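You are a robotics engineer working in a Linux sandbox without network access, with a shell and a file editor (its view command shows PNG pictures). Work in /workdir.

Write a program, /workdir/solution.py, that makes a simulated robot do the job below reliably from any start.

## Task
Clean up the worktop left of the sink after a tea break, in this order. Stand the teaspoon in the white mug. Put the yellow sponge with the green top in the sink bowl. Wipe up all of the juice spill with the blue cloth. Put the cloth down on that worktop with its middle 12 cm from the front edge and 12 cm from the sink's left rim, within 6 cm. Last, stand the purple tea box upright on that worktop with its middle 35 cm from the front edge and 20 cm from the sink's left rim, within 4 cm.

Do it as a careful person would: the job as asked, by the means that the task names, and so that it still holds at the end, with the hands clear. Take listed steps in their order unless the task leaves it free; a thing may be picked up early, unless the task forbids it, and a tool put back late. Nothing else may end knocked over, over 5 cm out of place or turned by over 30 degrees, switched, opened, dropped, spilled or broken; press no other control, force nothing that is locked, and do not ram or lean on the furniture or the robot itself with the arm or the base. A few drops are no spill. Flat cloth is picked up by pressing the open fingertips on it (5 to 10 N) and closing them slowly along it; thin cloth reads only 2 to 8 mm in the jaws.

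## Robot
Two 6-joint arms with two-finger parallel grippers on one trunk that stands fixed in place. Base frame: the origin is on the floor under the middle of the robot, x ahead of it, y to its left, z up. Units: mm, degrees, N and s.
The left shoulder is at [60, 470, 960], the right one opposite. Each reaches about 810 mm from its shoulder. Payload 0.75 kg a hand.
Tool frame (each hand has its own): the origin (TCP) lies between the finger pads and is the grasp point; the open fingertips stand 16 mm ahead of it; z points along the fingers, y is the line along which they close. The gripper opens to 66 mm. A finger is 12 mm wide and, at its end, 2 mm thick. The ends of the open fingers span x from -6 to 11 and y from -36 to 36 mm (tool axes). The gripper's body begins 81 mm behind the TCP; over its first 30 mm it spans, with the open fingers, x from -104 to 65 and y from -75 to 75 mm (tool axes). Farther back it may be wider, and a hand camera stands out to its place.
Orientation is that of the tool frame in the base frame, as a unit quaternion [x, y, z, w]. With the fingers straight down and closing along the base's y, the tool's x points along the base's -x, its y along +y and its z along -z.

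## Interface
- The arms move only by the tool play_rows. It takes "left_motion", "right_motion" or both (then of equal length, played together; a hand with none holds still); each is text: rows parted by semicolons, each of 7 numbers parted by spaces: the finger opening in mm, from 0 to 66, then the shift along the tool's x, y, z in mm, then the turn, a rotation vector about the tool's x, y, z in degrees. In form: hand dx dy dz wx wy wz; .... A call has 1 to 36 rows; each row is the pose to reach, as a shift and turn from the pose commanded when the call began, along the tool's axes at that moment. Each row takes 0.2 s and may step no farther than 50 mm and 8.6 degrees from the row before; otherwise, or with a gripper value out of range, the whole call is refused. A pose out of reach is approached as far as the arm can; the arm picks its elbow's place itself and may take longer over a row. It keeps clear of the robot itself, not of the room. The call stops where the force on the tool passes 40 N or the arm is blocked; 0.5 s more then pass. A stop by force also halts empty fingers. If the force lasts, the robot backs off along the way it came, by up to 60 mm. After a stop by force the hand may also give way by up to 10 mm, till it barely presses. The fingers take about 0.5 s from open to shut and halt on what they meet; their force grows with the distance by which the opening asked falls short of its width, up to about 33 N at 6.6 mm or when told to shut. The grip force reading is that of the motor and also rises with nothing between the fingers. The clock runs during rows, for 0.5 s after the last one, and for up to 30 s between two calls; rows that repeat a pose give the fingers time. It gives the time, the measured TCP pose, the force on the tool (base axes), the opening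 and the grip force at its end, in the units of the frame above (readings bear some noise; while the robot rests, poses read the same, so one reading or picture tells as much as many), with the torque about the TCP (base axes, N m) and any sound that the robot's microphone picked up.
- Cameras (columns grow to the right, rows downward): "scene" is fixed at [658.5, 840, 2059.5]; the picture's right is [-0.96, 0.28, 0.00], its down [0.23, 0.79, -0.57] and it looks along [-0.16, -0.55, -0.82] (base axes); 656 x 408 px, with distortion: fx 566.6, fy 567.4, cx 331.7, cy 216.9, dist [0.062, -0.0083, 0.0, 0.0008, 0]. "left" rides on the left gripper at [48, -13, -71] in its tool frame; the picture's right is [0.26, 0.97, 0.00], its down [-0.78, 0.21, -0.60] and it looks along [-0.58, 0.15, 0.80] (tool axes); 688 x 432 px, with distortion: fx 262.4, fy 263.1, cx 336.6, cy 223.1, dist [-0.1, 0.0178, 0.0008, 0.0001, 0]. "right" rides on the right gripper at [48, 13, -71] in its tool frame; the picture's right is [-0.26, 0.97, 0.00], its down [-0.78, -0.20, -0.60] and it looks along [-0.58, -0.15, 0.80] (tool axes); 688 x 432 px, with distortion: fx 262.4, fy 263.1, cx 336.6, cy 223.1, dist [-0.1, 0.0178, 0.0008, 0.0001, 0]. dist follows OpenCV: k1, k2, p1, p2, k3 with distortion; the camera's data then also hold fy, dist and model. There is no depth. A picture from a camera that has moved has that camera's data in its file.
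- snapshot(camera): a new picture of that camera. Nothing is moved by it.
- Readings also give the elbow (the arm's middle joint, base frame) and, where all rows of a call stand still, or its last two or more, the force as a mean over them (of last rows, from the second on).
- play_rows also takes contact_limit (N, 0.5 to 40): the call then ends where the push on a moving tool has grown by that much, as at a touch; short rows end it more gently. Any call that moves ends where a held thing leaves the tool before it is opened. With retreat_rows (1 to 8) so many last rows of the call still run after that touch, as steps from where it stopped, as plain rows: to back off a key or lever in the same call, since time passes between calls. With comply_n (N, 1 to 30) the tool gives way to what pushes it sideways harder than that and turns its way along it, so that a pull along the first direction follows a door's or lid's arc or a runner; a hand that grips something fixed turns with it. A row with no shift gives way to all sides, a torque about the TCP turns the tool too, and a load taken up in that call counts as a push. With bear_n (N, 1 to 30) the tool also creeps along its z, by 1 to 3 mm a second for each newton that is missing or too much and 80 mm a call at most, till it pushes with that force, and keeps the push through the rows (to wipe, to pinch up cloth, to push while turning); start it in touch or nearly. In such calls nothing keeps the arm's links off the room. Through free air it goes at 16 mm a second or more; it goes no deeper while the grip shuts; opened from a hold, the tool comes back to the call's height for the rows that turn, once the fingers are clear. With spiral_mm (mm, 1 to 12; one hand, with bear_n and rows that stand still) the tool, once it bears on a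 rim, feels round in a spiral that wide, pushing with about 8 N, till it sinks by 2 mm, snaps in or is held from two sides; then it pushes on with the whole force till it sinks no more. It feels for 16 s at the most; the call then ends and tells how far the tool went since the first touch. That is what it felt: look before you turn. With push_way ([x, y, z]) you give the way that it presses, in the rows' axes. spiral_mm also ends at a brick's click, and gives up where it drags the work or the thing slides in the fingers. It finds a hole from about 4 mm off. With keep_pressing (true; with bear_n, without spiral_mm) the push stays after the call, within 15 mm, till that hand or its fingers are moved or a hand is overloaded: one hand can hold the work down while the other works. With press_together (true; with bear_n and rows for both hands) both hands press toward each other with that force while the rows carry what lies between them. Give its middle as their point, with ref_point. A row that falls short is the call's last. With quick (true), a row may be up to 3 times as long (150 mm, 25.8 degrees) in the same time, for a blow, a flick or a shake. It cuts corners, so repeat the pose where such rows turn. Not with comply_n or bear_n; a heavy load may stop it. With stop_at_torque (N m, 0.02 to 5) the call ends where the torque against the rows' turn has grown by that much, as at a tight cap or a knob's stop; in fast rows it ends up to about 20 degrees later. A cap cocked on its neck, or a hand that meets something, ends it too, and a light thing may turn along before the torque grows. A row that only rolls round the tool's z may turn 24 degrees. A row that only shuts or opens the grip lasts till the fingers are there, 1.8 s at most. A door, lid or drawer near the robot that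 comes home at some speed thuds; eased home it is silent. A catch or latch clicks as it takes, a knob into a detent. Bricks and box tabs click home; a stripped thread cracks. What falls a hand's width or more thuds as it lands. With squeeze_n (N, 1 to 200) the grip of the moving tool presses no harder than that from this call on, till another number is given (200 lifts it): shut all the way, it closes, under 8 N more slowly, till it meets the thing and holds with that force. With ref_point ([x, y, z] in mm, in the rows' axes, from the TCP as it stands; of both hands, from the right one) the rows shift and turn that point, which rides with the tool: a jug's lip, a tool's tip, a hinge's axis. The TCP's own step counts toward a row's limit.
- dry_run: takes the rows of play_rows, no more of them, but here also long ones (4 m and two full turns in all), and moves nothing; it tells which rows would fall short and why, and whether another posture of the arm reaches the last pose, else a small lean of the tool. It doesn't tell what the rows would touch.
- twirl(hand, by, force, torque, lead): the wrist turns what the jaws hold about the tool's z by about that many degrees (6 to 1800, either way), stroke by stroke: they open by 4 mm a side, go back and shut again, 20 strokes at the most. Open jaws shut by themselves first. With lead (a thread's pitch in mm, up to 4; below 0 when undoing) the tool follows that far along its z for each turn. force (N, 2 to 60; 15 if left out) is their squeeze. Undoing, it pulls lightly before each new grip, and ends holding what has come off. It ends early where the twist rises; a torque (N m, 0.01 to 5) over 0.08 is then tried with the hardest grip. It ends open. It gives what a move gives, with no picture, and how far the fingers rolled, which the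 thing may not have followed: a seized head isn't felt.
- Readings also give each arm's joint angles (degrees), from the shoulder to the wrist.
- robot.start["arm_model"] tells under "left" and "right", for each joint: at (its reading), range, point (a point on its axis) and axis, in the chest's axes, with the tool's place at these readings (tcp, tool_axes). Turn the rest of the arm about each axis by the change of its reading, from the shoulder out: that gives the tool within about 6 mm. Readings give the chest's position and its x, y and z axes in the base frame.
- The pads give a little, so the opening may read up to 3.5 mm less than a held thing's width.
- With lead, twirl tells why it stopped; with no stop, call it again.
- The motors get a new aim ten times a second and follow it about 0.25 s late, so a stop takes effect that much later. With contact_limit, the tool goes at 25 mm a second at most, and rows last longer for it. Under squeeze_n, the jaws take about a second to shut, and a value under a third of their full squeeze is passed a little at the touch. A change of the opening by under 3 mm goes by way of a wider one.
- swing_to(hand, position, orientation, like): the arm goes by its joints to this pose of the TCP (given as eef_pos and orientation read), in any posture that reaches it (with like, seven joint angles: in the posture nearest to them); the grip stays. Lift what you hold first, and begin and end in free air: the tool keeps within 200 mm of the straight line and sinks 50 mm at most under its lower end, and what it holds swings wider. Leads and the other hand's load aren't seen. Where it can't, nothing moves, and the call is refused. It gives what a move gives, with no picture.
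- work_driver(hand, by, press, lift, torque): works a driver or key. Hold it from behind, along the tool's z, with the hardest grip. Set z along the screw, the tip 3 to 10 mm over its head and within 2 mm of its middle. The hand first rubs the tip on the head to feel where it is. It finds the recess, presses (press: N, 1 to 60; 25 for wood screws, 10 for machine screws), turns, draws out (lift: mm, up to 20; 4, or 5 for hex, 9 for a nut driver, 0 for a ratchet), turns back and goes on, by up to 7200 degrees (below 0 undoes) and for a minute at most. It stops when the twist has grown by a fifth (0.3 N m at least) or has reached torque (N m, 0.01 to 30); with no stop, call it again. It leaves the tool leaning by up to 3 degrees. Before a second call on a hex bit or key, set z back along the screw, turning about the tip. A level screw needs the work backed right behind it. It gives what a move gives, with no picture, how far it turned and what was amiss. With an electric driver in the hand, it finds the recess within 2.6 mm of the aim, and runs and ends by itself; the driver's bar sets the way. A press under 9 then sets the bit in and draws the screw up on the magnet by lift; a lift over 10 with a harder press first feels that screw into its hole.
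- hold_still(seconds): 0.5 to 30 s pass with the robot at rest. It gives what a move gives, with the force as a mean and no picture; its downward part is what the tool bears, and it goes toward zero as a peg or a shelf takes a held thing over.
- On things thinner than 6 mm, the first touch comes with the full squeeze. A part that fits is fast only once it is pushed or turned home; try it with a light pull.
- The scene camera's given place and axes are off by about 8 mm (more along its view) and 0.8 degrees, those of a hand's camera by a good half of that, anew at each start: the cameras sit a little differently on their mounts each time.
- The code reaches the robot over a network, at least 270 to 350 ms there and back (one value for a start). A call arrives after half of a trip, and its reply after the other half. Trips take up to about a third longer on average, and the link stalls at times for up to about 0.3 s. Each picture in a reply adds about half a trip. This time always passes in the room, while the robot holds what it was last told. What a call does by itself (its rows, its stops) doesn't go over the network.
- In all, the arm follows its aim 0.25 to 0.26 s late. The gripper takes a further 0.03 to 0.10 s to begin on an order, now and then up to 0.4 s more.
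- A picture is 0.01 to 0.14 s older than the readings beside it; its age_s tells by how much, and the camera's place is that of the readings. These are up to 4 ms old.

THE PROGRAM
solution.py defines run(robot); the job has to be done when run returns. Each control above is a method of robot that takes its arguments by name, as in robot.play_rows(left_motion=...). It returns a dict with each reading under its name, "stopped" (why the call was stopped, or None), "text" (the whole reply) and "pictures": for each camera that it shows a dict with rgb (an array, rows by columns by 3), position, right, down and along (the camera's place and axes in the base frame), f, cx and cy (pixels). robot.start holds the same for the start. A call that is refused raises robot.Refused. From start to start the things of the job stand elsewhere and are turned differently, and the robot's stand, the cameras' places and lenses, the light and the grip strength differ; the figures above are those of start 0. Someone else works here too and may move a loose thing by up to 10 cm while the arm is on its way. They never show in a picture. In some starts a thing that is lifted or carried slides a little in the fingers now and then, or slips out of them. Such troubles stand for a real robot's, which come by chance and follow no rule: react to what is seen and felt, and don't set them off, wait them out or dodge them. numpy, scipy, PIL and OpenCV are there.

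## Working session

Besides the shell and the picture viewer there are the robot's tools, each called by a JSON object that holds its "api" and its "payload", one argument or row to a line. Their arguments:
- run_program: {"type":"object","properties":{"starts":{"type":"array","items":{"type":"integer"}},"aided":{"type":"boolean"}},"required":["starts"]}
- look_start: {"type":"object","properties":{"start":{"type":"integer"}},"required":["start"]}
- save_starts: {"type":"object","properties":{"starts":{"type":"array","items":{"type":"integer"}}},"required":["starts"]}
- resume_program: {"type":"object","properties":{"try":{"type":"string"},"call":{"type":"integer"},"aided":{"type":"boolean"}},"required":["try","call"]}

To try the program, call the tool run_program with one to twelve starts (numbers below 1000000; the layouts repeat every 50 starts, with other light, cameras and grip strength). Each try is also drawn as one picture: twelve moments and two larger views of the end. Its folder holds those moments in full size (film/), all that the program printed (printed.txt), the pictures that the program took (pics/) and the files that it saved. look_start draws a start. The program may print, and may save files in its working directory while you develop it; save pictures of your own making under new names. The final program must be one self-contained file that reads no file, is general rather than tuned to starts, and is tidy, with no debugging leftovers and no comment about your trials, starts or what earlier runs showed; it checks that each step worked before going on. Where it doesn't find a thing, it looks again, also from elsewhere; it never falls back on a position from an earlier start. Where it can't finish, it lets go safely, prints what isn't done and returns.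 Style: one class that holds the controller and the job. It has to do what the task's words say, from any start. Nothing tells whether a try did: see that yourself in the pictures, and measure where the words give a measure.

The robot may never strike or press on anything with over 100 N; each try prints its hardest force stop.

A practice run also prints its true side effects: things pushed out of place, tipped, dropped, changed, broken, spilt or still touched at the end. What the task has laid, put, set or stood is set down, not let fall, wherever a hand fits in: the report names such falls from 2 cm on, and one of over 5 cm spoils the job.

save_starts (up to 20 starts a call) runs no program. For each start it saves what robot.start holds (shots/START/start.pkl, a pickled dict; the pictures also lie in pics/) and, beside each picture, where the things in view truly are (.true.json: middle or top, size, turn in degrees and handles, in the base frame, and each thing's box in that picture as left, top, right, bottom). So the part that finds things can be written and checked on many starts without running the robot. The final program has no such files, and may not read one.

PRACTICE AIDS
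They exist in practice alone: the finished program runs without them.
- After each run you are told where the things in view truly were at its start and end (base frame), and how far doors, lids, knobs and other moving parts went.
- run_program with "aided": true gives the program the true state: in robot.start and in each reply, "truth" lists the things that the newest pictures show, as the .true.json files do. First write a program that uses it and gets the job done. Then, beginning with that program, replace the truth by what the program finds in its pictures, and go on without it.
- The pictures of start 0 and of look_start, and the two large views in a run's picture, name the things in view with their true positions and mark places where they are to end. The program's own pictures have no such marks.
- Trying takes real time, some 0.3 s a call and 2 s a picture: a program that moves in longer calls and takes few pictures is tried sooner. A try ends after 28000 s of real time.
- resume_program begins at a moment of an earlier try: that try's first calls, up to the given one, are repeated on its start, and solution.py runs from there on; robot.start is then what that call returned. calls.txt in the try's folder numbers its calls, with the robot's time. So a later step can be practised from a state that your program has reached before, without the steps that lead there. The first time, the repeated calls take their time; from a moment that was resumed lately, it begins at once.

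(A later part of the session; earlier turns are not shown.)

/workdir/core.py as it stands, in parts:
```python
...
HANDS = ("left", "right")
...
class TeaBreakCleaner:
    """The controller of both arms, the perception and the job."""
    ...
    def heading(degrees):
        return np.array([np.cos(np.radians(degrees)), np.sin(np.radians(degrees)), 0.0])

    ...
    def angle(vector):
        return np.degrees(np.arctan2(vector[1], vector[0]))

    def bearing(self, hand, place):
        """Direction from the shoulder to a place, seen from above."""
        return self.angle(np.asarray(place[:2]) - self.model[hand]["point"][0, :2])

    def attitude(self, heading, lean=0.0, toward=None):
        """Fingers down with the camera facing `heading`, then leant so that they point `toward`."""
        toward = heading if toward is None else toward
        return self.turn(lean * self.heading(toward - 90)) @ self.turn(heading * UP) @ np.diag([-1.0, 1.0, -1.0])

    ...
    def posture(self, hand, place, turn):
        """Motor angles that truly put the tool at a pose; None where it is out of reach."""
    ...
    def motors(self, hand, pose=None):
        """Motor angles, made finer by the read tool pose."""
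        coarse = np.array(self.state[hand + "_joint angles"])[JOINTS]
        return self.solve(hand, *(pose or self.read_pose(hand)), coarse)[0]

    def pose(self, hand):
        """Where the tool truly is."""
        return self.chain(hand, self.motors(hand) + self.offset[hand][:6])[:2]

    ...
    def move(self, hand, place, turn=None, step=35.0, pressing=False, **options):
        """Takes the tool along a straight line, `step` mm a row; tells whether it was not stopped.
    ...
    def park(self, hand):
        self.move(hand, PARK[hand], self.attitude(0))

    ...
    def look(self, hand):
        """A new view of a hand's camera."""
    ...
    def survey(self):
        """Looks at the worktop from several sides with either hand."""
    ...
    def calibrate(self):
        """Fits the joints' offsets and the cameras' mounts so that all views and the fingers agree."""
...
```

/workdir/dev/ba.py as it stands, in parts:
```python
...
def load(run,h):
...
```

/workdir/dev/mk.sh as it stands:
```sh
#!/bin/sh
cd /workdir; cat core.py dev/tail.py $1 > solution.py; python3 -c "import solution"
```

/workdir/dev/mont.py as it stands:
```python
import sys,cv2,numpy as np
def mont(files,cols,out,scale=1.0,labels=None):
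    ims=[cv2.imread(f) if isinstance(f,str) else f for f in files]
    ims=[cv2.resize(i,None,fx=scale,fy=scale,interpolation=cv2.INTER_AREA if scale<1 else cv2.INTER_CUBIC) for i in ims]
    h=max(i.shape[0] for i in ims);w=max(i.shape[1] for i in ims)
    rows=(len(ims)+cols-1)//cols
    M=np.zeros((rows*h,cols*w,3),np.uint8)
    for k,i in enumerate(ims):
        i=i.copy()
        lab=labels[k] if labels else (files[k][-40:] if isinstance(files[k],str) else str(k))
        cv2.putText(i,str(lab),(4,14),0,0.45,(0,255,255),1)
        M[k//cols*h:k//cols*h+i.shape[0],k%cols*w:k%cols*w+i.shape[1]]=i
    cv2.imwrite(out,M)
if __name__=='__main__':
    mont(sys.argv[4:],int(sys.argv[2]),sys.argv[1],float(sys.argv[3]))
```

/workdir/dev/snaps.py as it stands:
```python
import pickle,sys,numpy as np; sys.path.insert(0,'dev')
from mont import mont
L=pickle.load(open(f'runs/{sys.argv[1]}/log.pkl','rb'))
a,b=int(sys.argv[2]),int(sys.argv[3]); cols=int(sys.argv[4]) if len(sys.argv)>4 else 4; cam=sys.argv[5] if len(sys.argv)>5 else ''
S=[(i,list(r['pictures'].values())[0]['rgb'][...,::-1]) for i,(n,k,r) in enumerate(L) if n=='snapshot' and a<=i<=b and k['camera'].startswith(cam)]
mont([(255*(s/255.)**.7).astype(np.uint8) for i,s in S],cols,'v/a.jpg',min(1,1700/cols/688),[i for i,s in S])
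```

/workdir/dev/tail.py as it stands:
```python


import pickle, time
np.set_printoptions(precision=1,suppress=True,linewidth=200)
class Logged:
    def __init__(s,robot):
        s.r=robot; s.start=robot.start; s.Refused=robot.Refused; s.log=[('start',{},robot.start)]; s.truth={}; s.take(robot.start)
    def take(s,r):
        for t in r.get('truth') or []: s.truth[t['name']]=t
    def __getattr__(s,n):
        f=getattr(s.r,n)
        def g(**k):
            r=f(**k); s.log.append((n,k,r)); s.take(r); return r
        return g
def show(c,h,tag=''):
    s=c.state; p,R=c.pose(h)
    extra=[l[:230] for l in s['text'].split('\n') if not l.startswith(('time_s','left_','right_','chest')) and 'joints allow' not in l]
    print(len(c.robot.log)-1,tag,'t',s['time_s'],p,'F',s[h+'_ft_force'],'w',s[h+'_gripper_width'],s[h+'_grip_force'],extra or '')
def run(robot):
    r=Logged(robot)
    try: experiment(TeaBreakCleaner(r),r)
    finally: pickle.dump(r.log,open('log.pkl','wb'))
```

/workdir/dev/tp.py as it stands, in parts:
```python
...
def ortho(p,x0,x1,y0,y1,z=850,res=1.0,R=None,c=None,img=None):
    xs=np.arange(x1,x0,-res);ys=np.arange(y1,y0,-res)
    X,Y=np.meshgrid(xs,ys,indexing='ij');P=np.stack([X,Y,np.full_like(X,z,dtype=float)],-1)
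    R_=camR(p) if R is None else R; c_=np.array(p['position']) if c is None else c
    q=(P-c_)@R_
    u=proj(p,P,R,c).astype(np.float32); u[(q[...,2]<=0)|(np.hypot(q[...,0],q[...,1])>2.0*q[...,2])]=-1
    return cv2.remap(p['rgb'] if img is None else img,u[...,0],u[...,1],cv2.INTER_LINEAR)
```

{"api": "run_program", "payload": {
  "starts": [1],
  "aided": true
}}

```text
start 1: the program ran to its end; ended at 151 s after 88 calls; force stops 0; side effects: blue cloth is still touched; picture: runs/010_start1/film.png
truly, at the start (base frame, mm): teaspoon middle [491.0, 179.0, 857.0], turned -6.0 degrees; mug white top [588.0, 416.0, 857.0], turned -108.0 degrees; sponge middle [389.0, 38.0, 866.0]; sink bowl top [626.0, -267.0, 712.0], turned -90.0 degrees; blue cloth middle [344.0, -153.0, 856.0], its own corners [[295.0, -40.0, 851.0], [297.0, -58.0, 860.0], [311.0, -43.0, 857.0], [309.0, -48.0, 855.0]], 27% lying open; left worktop top [638.0, 580.0, 850.0], turned -90.0 degrees; tea box middle [321.0, 216.0, 889.0], turned 89.0 degrees; mug middle [583.0, 399.0, 897.0], turned -108.0 degrees
truly, at the end (base frame, mm): teaspoon middle [605.0, 418.0, 918.0], turned 169.0 degrees; sponge middle [397.0, 67.0, 866.0]; sink bowl top [626.0, -267.0, 712.0], turned -90.0 degrees; blue cloth middle [535.0, 180.0, 984.0], its own corners [[425.0, 210.0, 973.0], [444.0, 218.0, 1004.0], [442.0, 236.0, 999.0], [444.0, 227.0, 993.0]], 17% lying open; left worktop top [638.0, 580.0, 850.0], turned -90.0 degrees; tea box middle [321.0, 216.0, 889.0], turned 89.0 degrees; mug middle [583.0, 399.0, 897.0], turned -108.0 degrees; tissue middle [892.0, 121.0, 955.0], its own corners [[866.0, 189.0, 929.0], [895.0, 83.0, 927.0], [884.0, 66.0, 1025.0], [905.0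, 186.0, 972.0]], 24% lying open; tissue box lid middle [892.0, 118.0, 954.0], turned -90.0 degrees; tissue box middle [892.0, 118.0, 903.0], turned -90.0 degrees; opened tissue pack middle [892.0, 118.0, 887.0], turned -90.0 degrees
truly, parts that move: tap spout turns from 0 (shut) to 100 (open) degrees: 0 at the start, 0 to 0 on the way, 0 at the end
 177.0, 'tilt': 73, 'foot_top_z': [964.0, 1103.0], 'handles': [[600.0, 420.0, 1052.0]]}
53 in [602.  414.6 972.5] t 99.9 [603.4 414.8 972.5] F [2.1, -2.4, 6.6] w 7.5 32.0 
{'name': 'teaspoon', 'centre': [595.0, 421.0, 927.0], 'size': [140.0, 29.0, 14.0], 'yaw': 174.0, 'tilt': 73, 'foot_top_z': [858.0, 996.0], 'handles': [[601.0, 421.0, 946.0]]}
{'name': 'teaspoon', 'centre': [605.0, 418.0, 918.0], 'size': [140.0, 29.0, 14.0], 'yaw': 169.0, 'tilt': 63, 'foot_top_z': [852.0, 985.0], 'handles': [[614.0, 416.0, 935.0]]}
61 to cloth t 113.5 [ 342.3  -86.1 1002.8] F [-9.2, 15.4, -3.9] w 66.1 0.0 
64 z [ 342.1 -147.7  880. ] t 118.2 [ 342.  -149.   882.1] F [0.4, -2.2, 5.9] w 66.1 0.1 
65 z [ 342.1 -147.7  872. ] t 119.6 [ 342.5 -149.8  875.7] F [0.5, -0.6, 7.2] w 66.1 0.0 
66 z [ 342.1 -147.7  864. ] t 121.1 [ 342.7 -151.3  874.4] F [0.2, -0.7, 9.8] w 66.1 0.1 
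67 z [ 342.1 -147.7  858. ] t 122.5 [ 343.2 -152.6  874.1] F [1.6, -2.6, 11.8] w 66.1 0.1 
69 grip t 124.9 [ 342.9 -152.9  874. ] F [-3.9, 9.5, 9.8] w 53.8 1.1 
70 grip t 126.2 [ 343.1 -152.9  874. ] F [-3.8, 8.6, 10.1] w 43.9 1.9 
71 grip t 127.9 [ 342.9 -153.   874.1] F [-4.8, 9.5, 9.7] w 32.5 0.0 
72 grip t 129.1 [ 343.1 -153.   874. ] F [-4.7, 9.2, 10.0] w 21.4 2.3 
73 grip t 130.4 [ 343.4 -152.9  874. ] F [-2.4, 8.3, 10.2] w 12.7 7.1 
74 grip t 131.4 [ 343.3 -153.1  874. ] F [-3.4, 9.3, 10.3] w 9.7 32.0 
77 lift t 134.1 [ 342.3 -144.6  903.3] F [0.3, -0.8, -9.1] w 9.6 31.9 
{'name': 'blue cloth', 'centre': [344.0, -146.0, 878.0], 'corners': [[400.0, -235.0, 855.0], [379.0, -65.0, 863.0], [286.0, -47.0, 868.0], [302.0, -232.0, 857.0]], 'top_z': 912.0, 'own_corners': [[286.0, -47.0, 868.0], [294.0, -62.0, 896.0], [305.0, -46.0, 890.0], [299.0, -54.0, 887.0]], 'lies_open': 0.18}
82 down t 141.8 [541.   21.7 875.9] F [0.1, -0.3, 8.3] w 9.3 32.0 
84 wipe t 146.6 [638.1 146.9 875. ] F [-18.4, 4.1, 5.9] w 9.3 32.5 
86 up t 150.1 [ 533.4  178.9 1012.8] F [16.2, -8.7, -1.4] w 9.3 32.2 
{'name': 'blue cloth', 'centre': [535.0, 180.0, 984.0], 'corners': [[637.0, 153.0, 967.0], [484.0, 258.0, 990.0], [425.0, 209.0, 973.0], [561.0, 97.0, 942.0]], 'top_z': 1022.0, 'own_corners': [[425.0, 209.0, 973.0], [444.0, 218.0, 1004.0], [442.0, 236.0, 999.0], [444.0, 227.0, 993.0]], 'lies_open': 0.17}
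dict_keys(['teaspoon', 'mug white', 'sponge', 'sink bowl', 'blue cloth', 'left worktop', 'tea box', 'mug', 'tap spout', 'tissue', 'tissue box lid', 'half-used towel stack', 'tissue box', 'opened tissue pack', 'sink strainer'])
```

```bash
cd /workdir; python3 dev/snaps.py 010_start1 36 999 5
```

```text
(no output)
```

View /workdir/v/a.jpg

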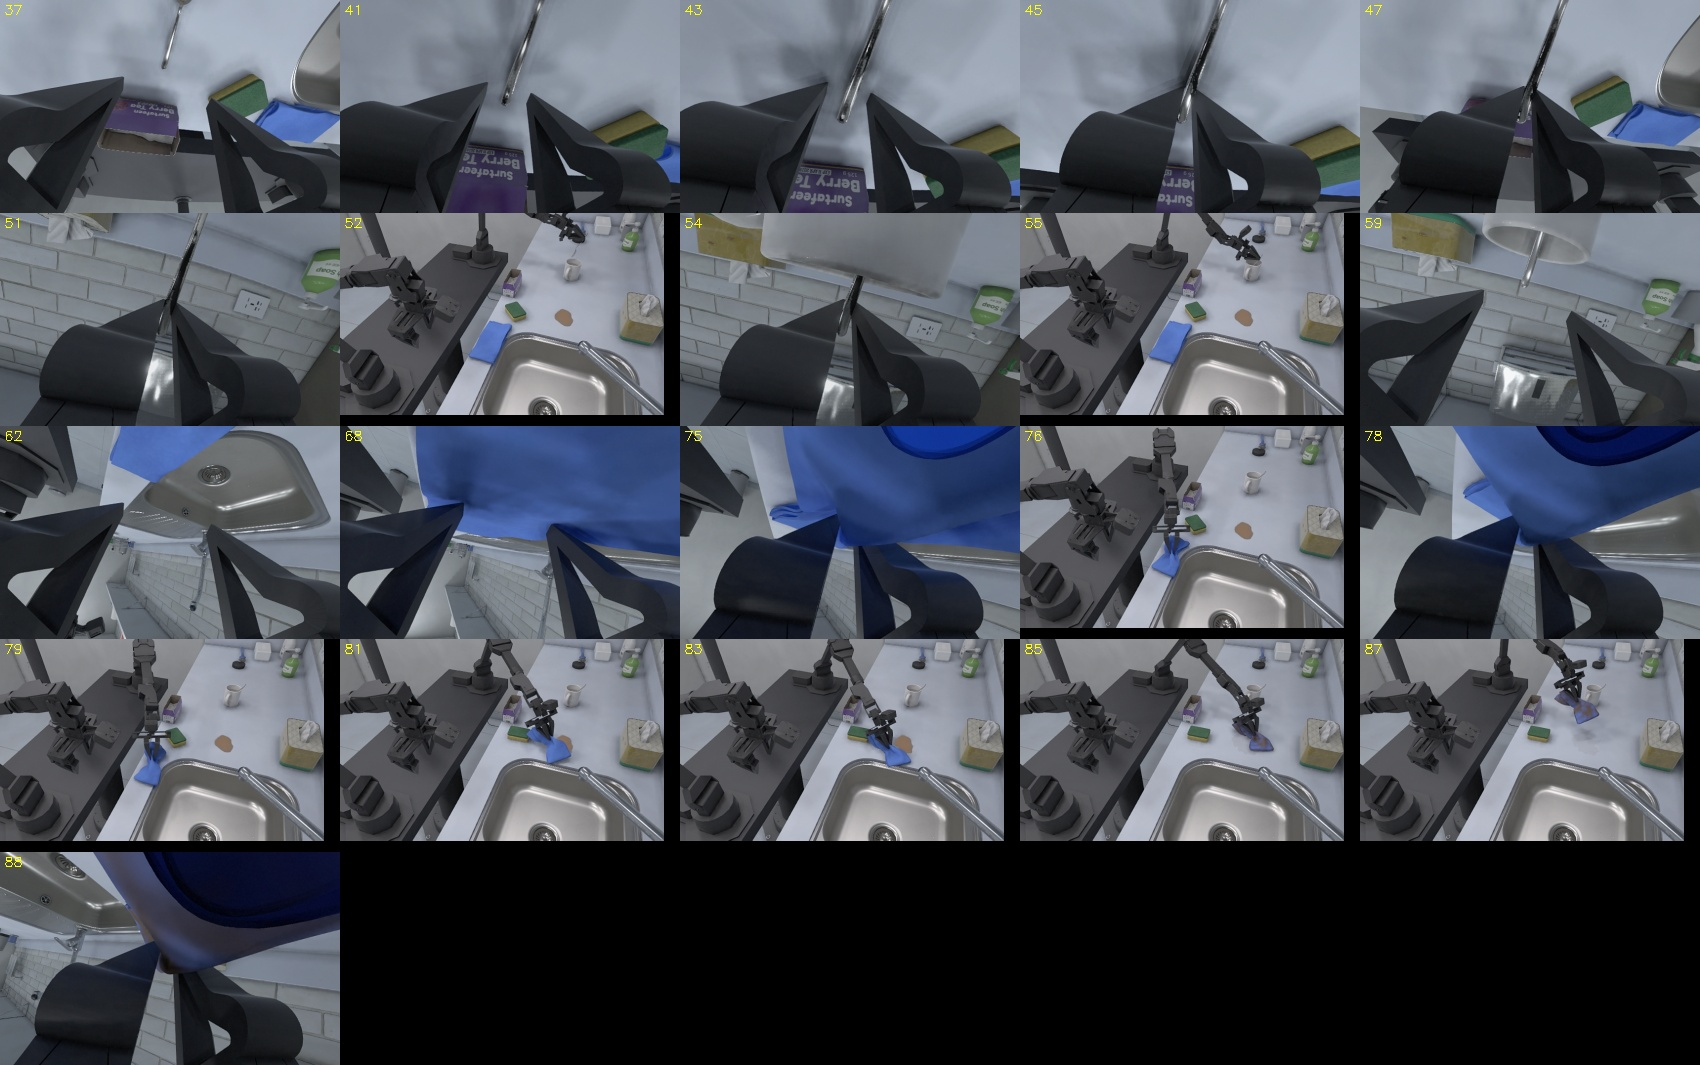

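```bash
cd /workdir; head -10 runs/010_start1/printed.txt | cut -c1-220; python3 - <<'E'
import pickle,sys; sys.path.insert(0,'dev')
from tp import *; from mont import mont
L=pickle.load(open('runs/010_start1/log.pkl','rb'))
ims=[(ortho(L[i][2]['pictures']['scene'],440,760,-80,240,res=.75)[...,::-1]*1.3).clip(0,255).astype(np.uint8) for i in(79,83,85,87)]
mont(ims,4,'v/a.jpg')
E
```

```text
calibrated: 763 of 1748 features agree
40 above [446.2 183.7 867. ] t 78.9 [446.4 184.2 891.6] F [9.0, -6.7, -2.1] w 31.7 0.0 
42 down t 81.7 [446.1 181.9 865.4] F [2.3, -1.1, 5.8] w 31.7 0.1 
44 grip t 83.6 [446.2 182.7 865.3] F [2.0, -0.9, 10.0] w 7.5 31.9 
46 lift t 86.5 [445.8 183.7 991.2] F [2.2, -1.8, -8.7] w 7.5 31.3 
{'name': 'teaspoon', 'centre': [491.0, 182.0, 984.0], 'size': [140.0, 29.0, 14.0], 'yaw': -5.0, 'tilt': 6, 'foot_top_z': [974.0, 994.0], 'handles': [[472.0, 184.0, 984.0]]}
49 over t 94.7 [ 599.8  416.5 1103. ] F [0.1, 0.6, 5.6] w 7.5 32.1 
[4.8, 1.6, 0.0, 106.5, 11.4, 0.8, -10.2]
{'name': 'teaspoon', 'centre': [594.0, 420.0, 1033.0], 'size': [140.0, 29.0, 14.0], 'yaw': 177.0, 'tilt': 73, 'foot_top_z': [964.0, 1103.0], 'handles': [[600.0, 420.0, 1052.0]]}
53 in [602.  414.6 972.5] t 99.9 [603.4 414.8 972.5] F [2.1, -2.4, 6.6] w 7.5 32.0 
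```

View /workdir/v/a.jpg

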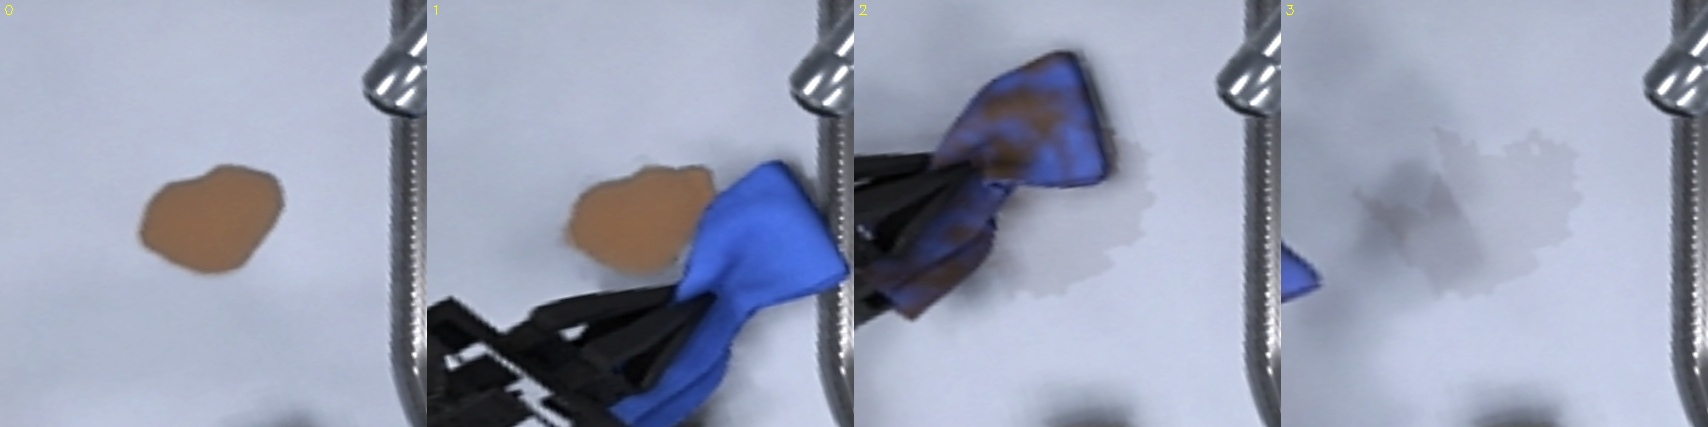

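View /workdir/runs/010_start1/film.png

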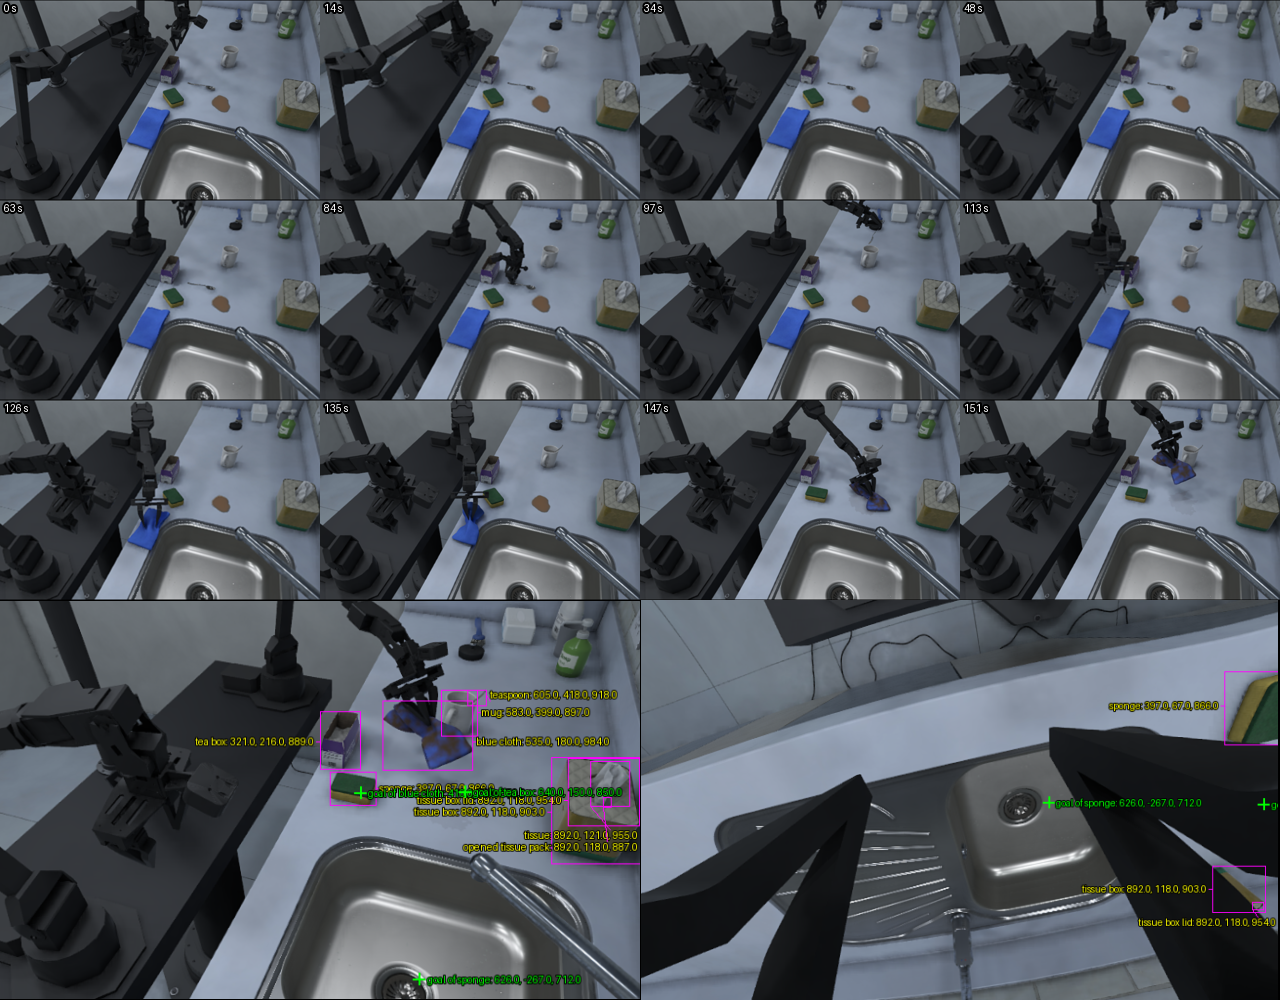

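```bash
cd /workdir
cat > dev/replay.py <<'E'
import pickle,sys,numpy as np
sys.path.insert(0,'/workdir')
np.set_printoptions(precision=1,suppress=True,linewidth=200)
class End(Exception): pass
class Replay:
    """feeds logged replies back"""
    class Refused(Exception): pass
    def __init__(s,run):
        s.L=pickle.load(open(f'/workdir/runs/{run}/log.pkl','rb')); s.start=s.L[0][2]; s.i=0
    def __getattr__(s,n):
        def g(**k):
            s.i+=1
            if s.i>=len(s.L) or s.L[s.i][0]!=n: raise End(f'{s.i} {n}')
            return s.L[s.i][2]
        return g
    def truth(s,i=None):
        T={}
        for n,k,r in s.L[:(s.i if i is None else i)+1]:
            for t in r.get('truth') or []: T[t['name']]=t
        return T
def view_at(c,i):
    r=c.robot; j=i
    while r.L[j][0]=='snapshot': j-=1
    h=r.L[i][1]['camera']; c.state=r.L[j][2]; r.i=i-1
    if h!='scene': c.opening[h]=min(66,round(c.state[h+'_gripper_width']))
    return c.look(h)
E
cat > dev/res.py <<'E'
# prints a stub that rebuilds the controller for resume_program
import sys,base64; sys.path.insert(0,'dev')
from replay import *; import core
r=Replay(sys.argv[1]); c=core.TeaBreakCleaner(r); so=sys.stdout; sys.stdout=sys.stderr; c.survey(); c.calibrate(); sys.stdout=so
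d={k:v for k,v in c.__dict__.items() if k not in('robot','views','state')}
import zlib
print("import base64,zlib\nSAVED=%r"%base64.b64encode(zlib.compress(pickle.dumps(d))))
print('''def run(robot):
    r=Logged(robot); c=TeaBreakCleaner.__new__(TeaBreakCleaner); c.__dict__.update(pickle.loads(zlib.decompress(base64.b64decode(SAVED)))); c.robot=r; c.views=[]
    c.state=r.hold_still(seconds=0.5)
    for h in HANDS: c.aim[h]=c.motors(h); c.way[h]=np.zeros(6); c.attitudes[h]=c.pose(h)[1]; c.opening[h]=66 if c.state[h+'_gripper_width']>62 else 0
    try: experiment(c,r)
    finally: pickle.dump(r.log,open('log.pkl','wb'))''')
E
python3 dev/res.py 010_start1 > dev/stub10.py; cat > dev/e5.py <<'E'
def experiment(c,r):
    h='left'; c.way[h][1:3]=-1
    r.hold_still(seconds=10); r.snapshot(camera='scene')
    sp=np.array([595,80,855]); R=c.attitude(c.bearing(h,sp),47); g=sp-R@[8,0,16]
    for a,b,v in(([60,85,0],[-50,-60,0],12),([-50,-60,0],[60,85,0],6)):
        c.move(h,g+a+[0,0,30],R,step=35); c.move(h,g+a+[0,0,-12],R,step=15); show(c,h,'down')
        c.move(h,g+b+[0,0,-12],R,step=v,pressing=True); show(c,h,'wipe')
        c.move(h,g+b+[0,0,40],R,pressing=True)
        c.move(h,g+[-90,100,150],R); r.snapshot(camera='scene')
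E
dev/mk.sh "dev/stub10.py dev/e5.py"
```

```text
calibrated: 763 of 1748 features agree
```

{"api": "resume_program", "payload": {
  "try": "010_start1",
  "call": 88,
  "aided": true
}}

```text
start 1: the program ran to its end; ended at 192 s after 15 calls; force stops 0; side effects: blue cloth is still touched; picture: runs/011_start1/film.png
truly, at the start (base frame, mm): teaspoon middle [491.0, 179.0, 857.0], turned -6.0 degrees; mug white top [588.0, 416.0, 857.0], turned -108.0 degrees; sponge middle [389.0, 38.0, 866.0]; sink bowl top [626.0, -267.0, 712.0], turned -90.0 degrees; blue cloth middle [344.0, -153.0, 856.0], its own corners [[295.0, -40.0, 851.0], [297.0, -58.0, 860.0], [311.0, -43.0, 857.0], [309.0, -48.0, 855.0]], 27% lying open; left worktop top [638.0, 580.0, 850.0], turned -90.0 degrees; tea box middle [321.0, 216.0, 889.0], turned 89.0 degrees; mug middle [583.0, 399.0, 897.0], turned -108.0 degrees
truly, at the end (base frame, mm): teaspoon middle [605.0, 418.0, 918.0], turned 169.0 degrees; mug white top [588.0, 416.0, 857.0], turned -108.0 degrees; sponge middle [397.0, 67.0, 866.0]; sink bowl top [626.0, -267.0, 712.0], turned -90.0 degrees; blue cloth middle [502.0, 184.0, 998.0], its own corners [[390.0, 203.0, 991.0], [412.0, 221.0, 1019.0], [410.0, 240.0, 1015.0], [412.0, 231.0, 1011.0]], 17% lying open; left worktop top [638.0, 580.0, 850.0], turned -90.0 degrees; tea box middle [321.0, 216.0, 889.0], turned 89.0 degrees; mug middle [583.0, 399.0, 897.0], turned -108.0 degrees; tissue middle [892.0, 121.0, 955.0], its own corners [[866.0, 189.0, 929.0], [895.0, 83.0, 927.0], [884.0, 66.0, 1025.0], [905.0, 186.0, 972.0]], 24% lying open; tissue box lid middle [892.0, 118.0, 954.0], turned -90.0 degrees; tissue box middle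 [892.0, 118.0, 903.0], turned -90.0 degrees; opened tissue pack middle [892.0, 118.0, 887.0], turned -90.0 degrees
truly, parts that move: tap spout turns from 0 (shut) to 100 (open) degrees: 0 at the start, 0 to 0 on the way, 0 at the end
5 down t 167.6 [656.4 166.7 874.6] F [-15.2, 5.7, 10.7] w 9.1 31.3 
6 wipe t 172.2 [553.3  26.5 875.5] F [-8.9, 13.5, 10.2] w 9.2 31.5 
11 down t 180.3 [543.7  19.4 875.7] F [-0.3, 0.2, 12.6] w 9.2 32.3 
12 wipe t 187.9 [648.5 156.7 874.4] F [-16.6, 2.5, 9.9] w 9.2 31.8
```

```bash
cd /workdir; ls runs | tail -1; cat > dev/sm.py <<'E'
import pickle,sys; sys.path.insert(0,'dev')
from tp import *; from mont import mont
ims=[];im2=[]
for run in sys.argv[1:]:
  L=pickle.load(open(f'runs/{run}/log.pkl','rb'))
  for n,k,r in L:
    if n=='snapshot' and k['camera']=='scene':
        o=ortho(r['pictures']['scene'],420,780,-80,320,res=1)[...,::-1].astype(float)
        ims.append((o*1.3).clip(0,255).astype(np.uint8))
        o=cv2.GaussianBlur(o,(0,0),2); q=np.log((o[...,2]+1)/(o[...,0]+1)); q-=np.median(q)
        im2.append(cv2.applyColorMap((q*1200+60).clip(0,255).astype(np.uint8),cv2.COLORMAP_TURBO))
mont(ims+im2,len(ims),'v/a.jpg',min(1,1800/400/len(ims)))
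E
python3 dev/sm.py $(ls runs | tail -1)
```

```text
011_start1
```

View /workdir/v/a.jpg

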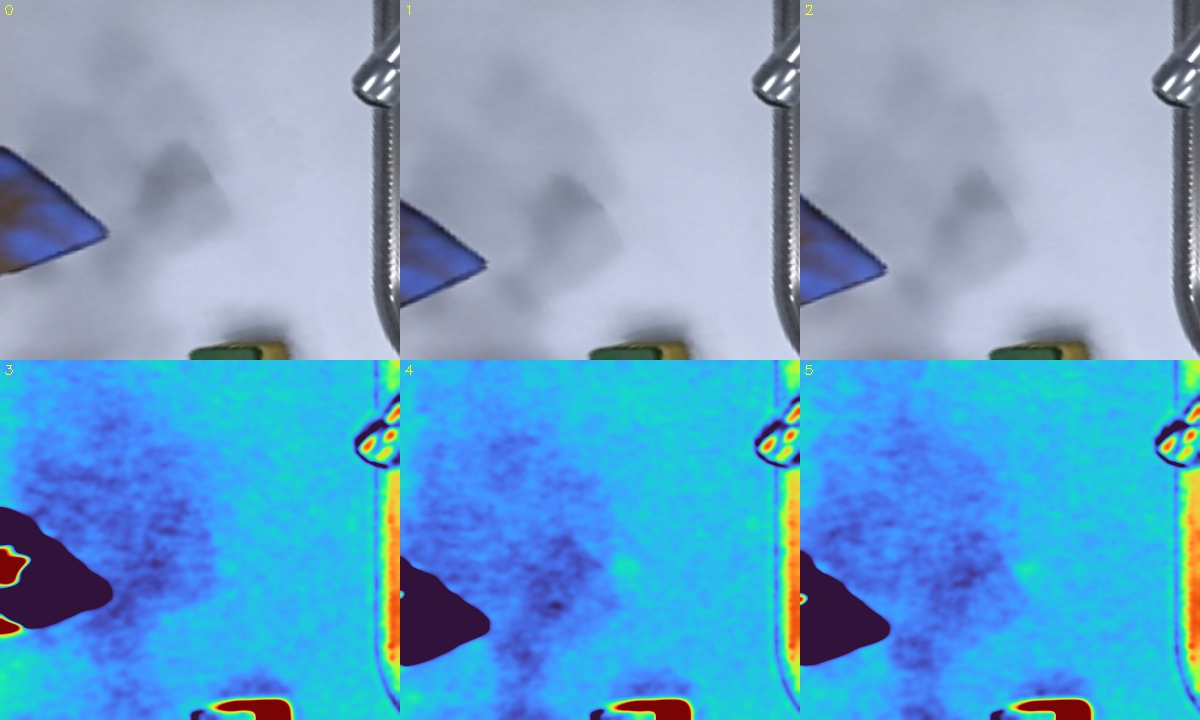

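```bash
cd /workdir
cat > dev/e6.py <<'E'
def experiment(c,r):
    c.survey(); c.calibrate(); T=r.truth; h='left'
    def hover(h,p,hd):
        for lean in(0,10,20,30,40):
            R=c.attitude(hd,lean,c.bearing(h,p))
            if c.posture(h,p,R) is not None: c.move(h,p,R,rest=1); c.look(h); return
    s=T['teaspoon']; hover(h,np.r_[s['centre'][:2],990]+30*c.heading(s['yaw']),s['yaw']+180)
    b=T['tea box']; yaw=(b['yaw']+130)%180-130; hover(h,np.r_[b['centre'][:2],1030]-35*c.heading(yaw),yaw)
    m=np.array(T['mug white']['top']); yaw=c.bearing(h,m); hover(h,np.r_[m[:2],1040]-45*c.heading(yaw),yaw)
    c.park(h); h='right'
    hover(h,np.array([420,-50,1080.]),c.angle(m-[420,-50,0]))
    s=T['sponge']; hover(h,np.r_[s['centre'][:2],1000]-30*c.heading(50),50)
E
dev/mk.sh dev/e6.py
```

```text
(no output)
```

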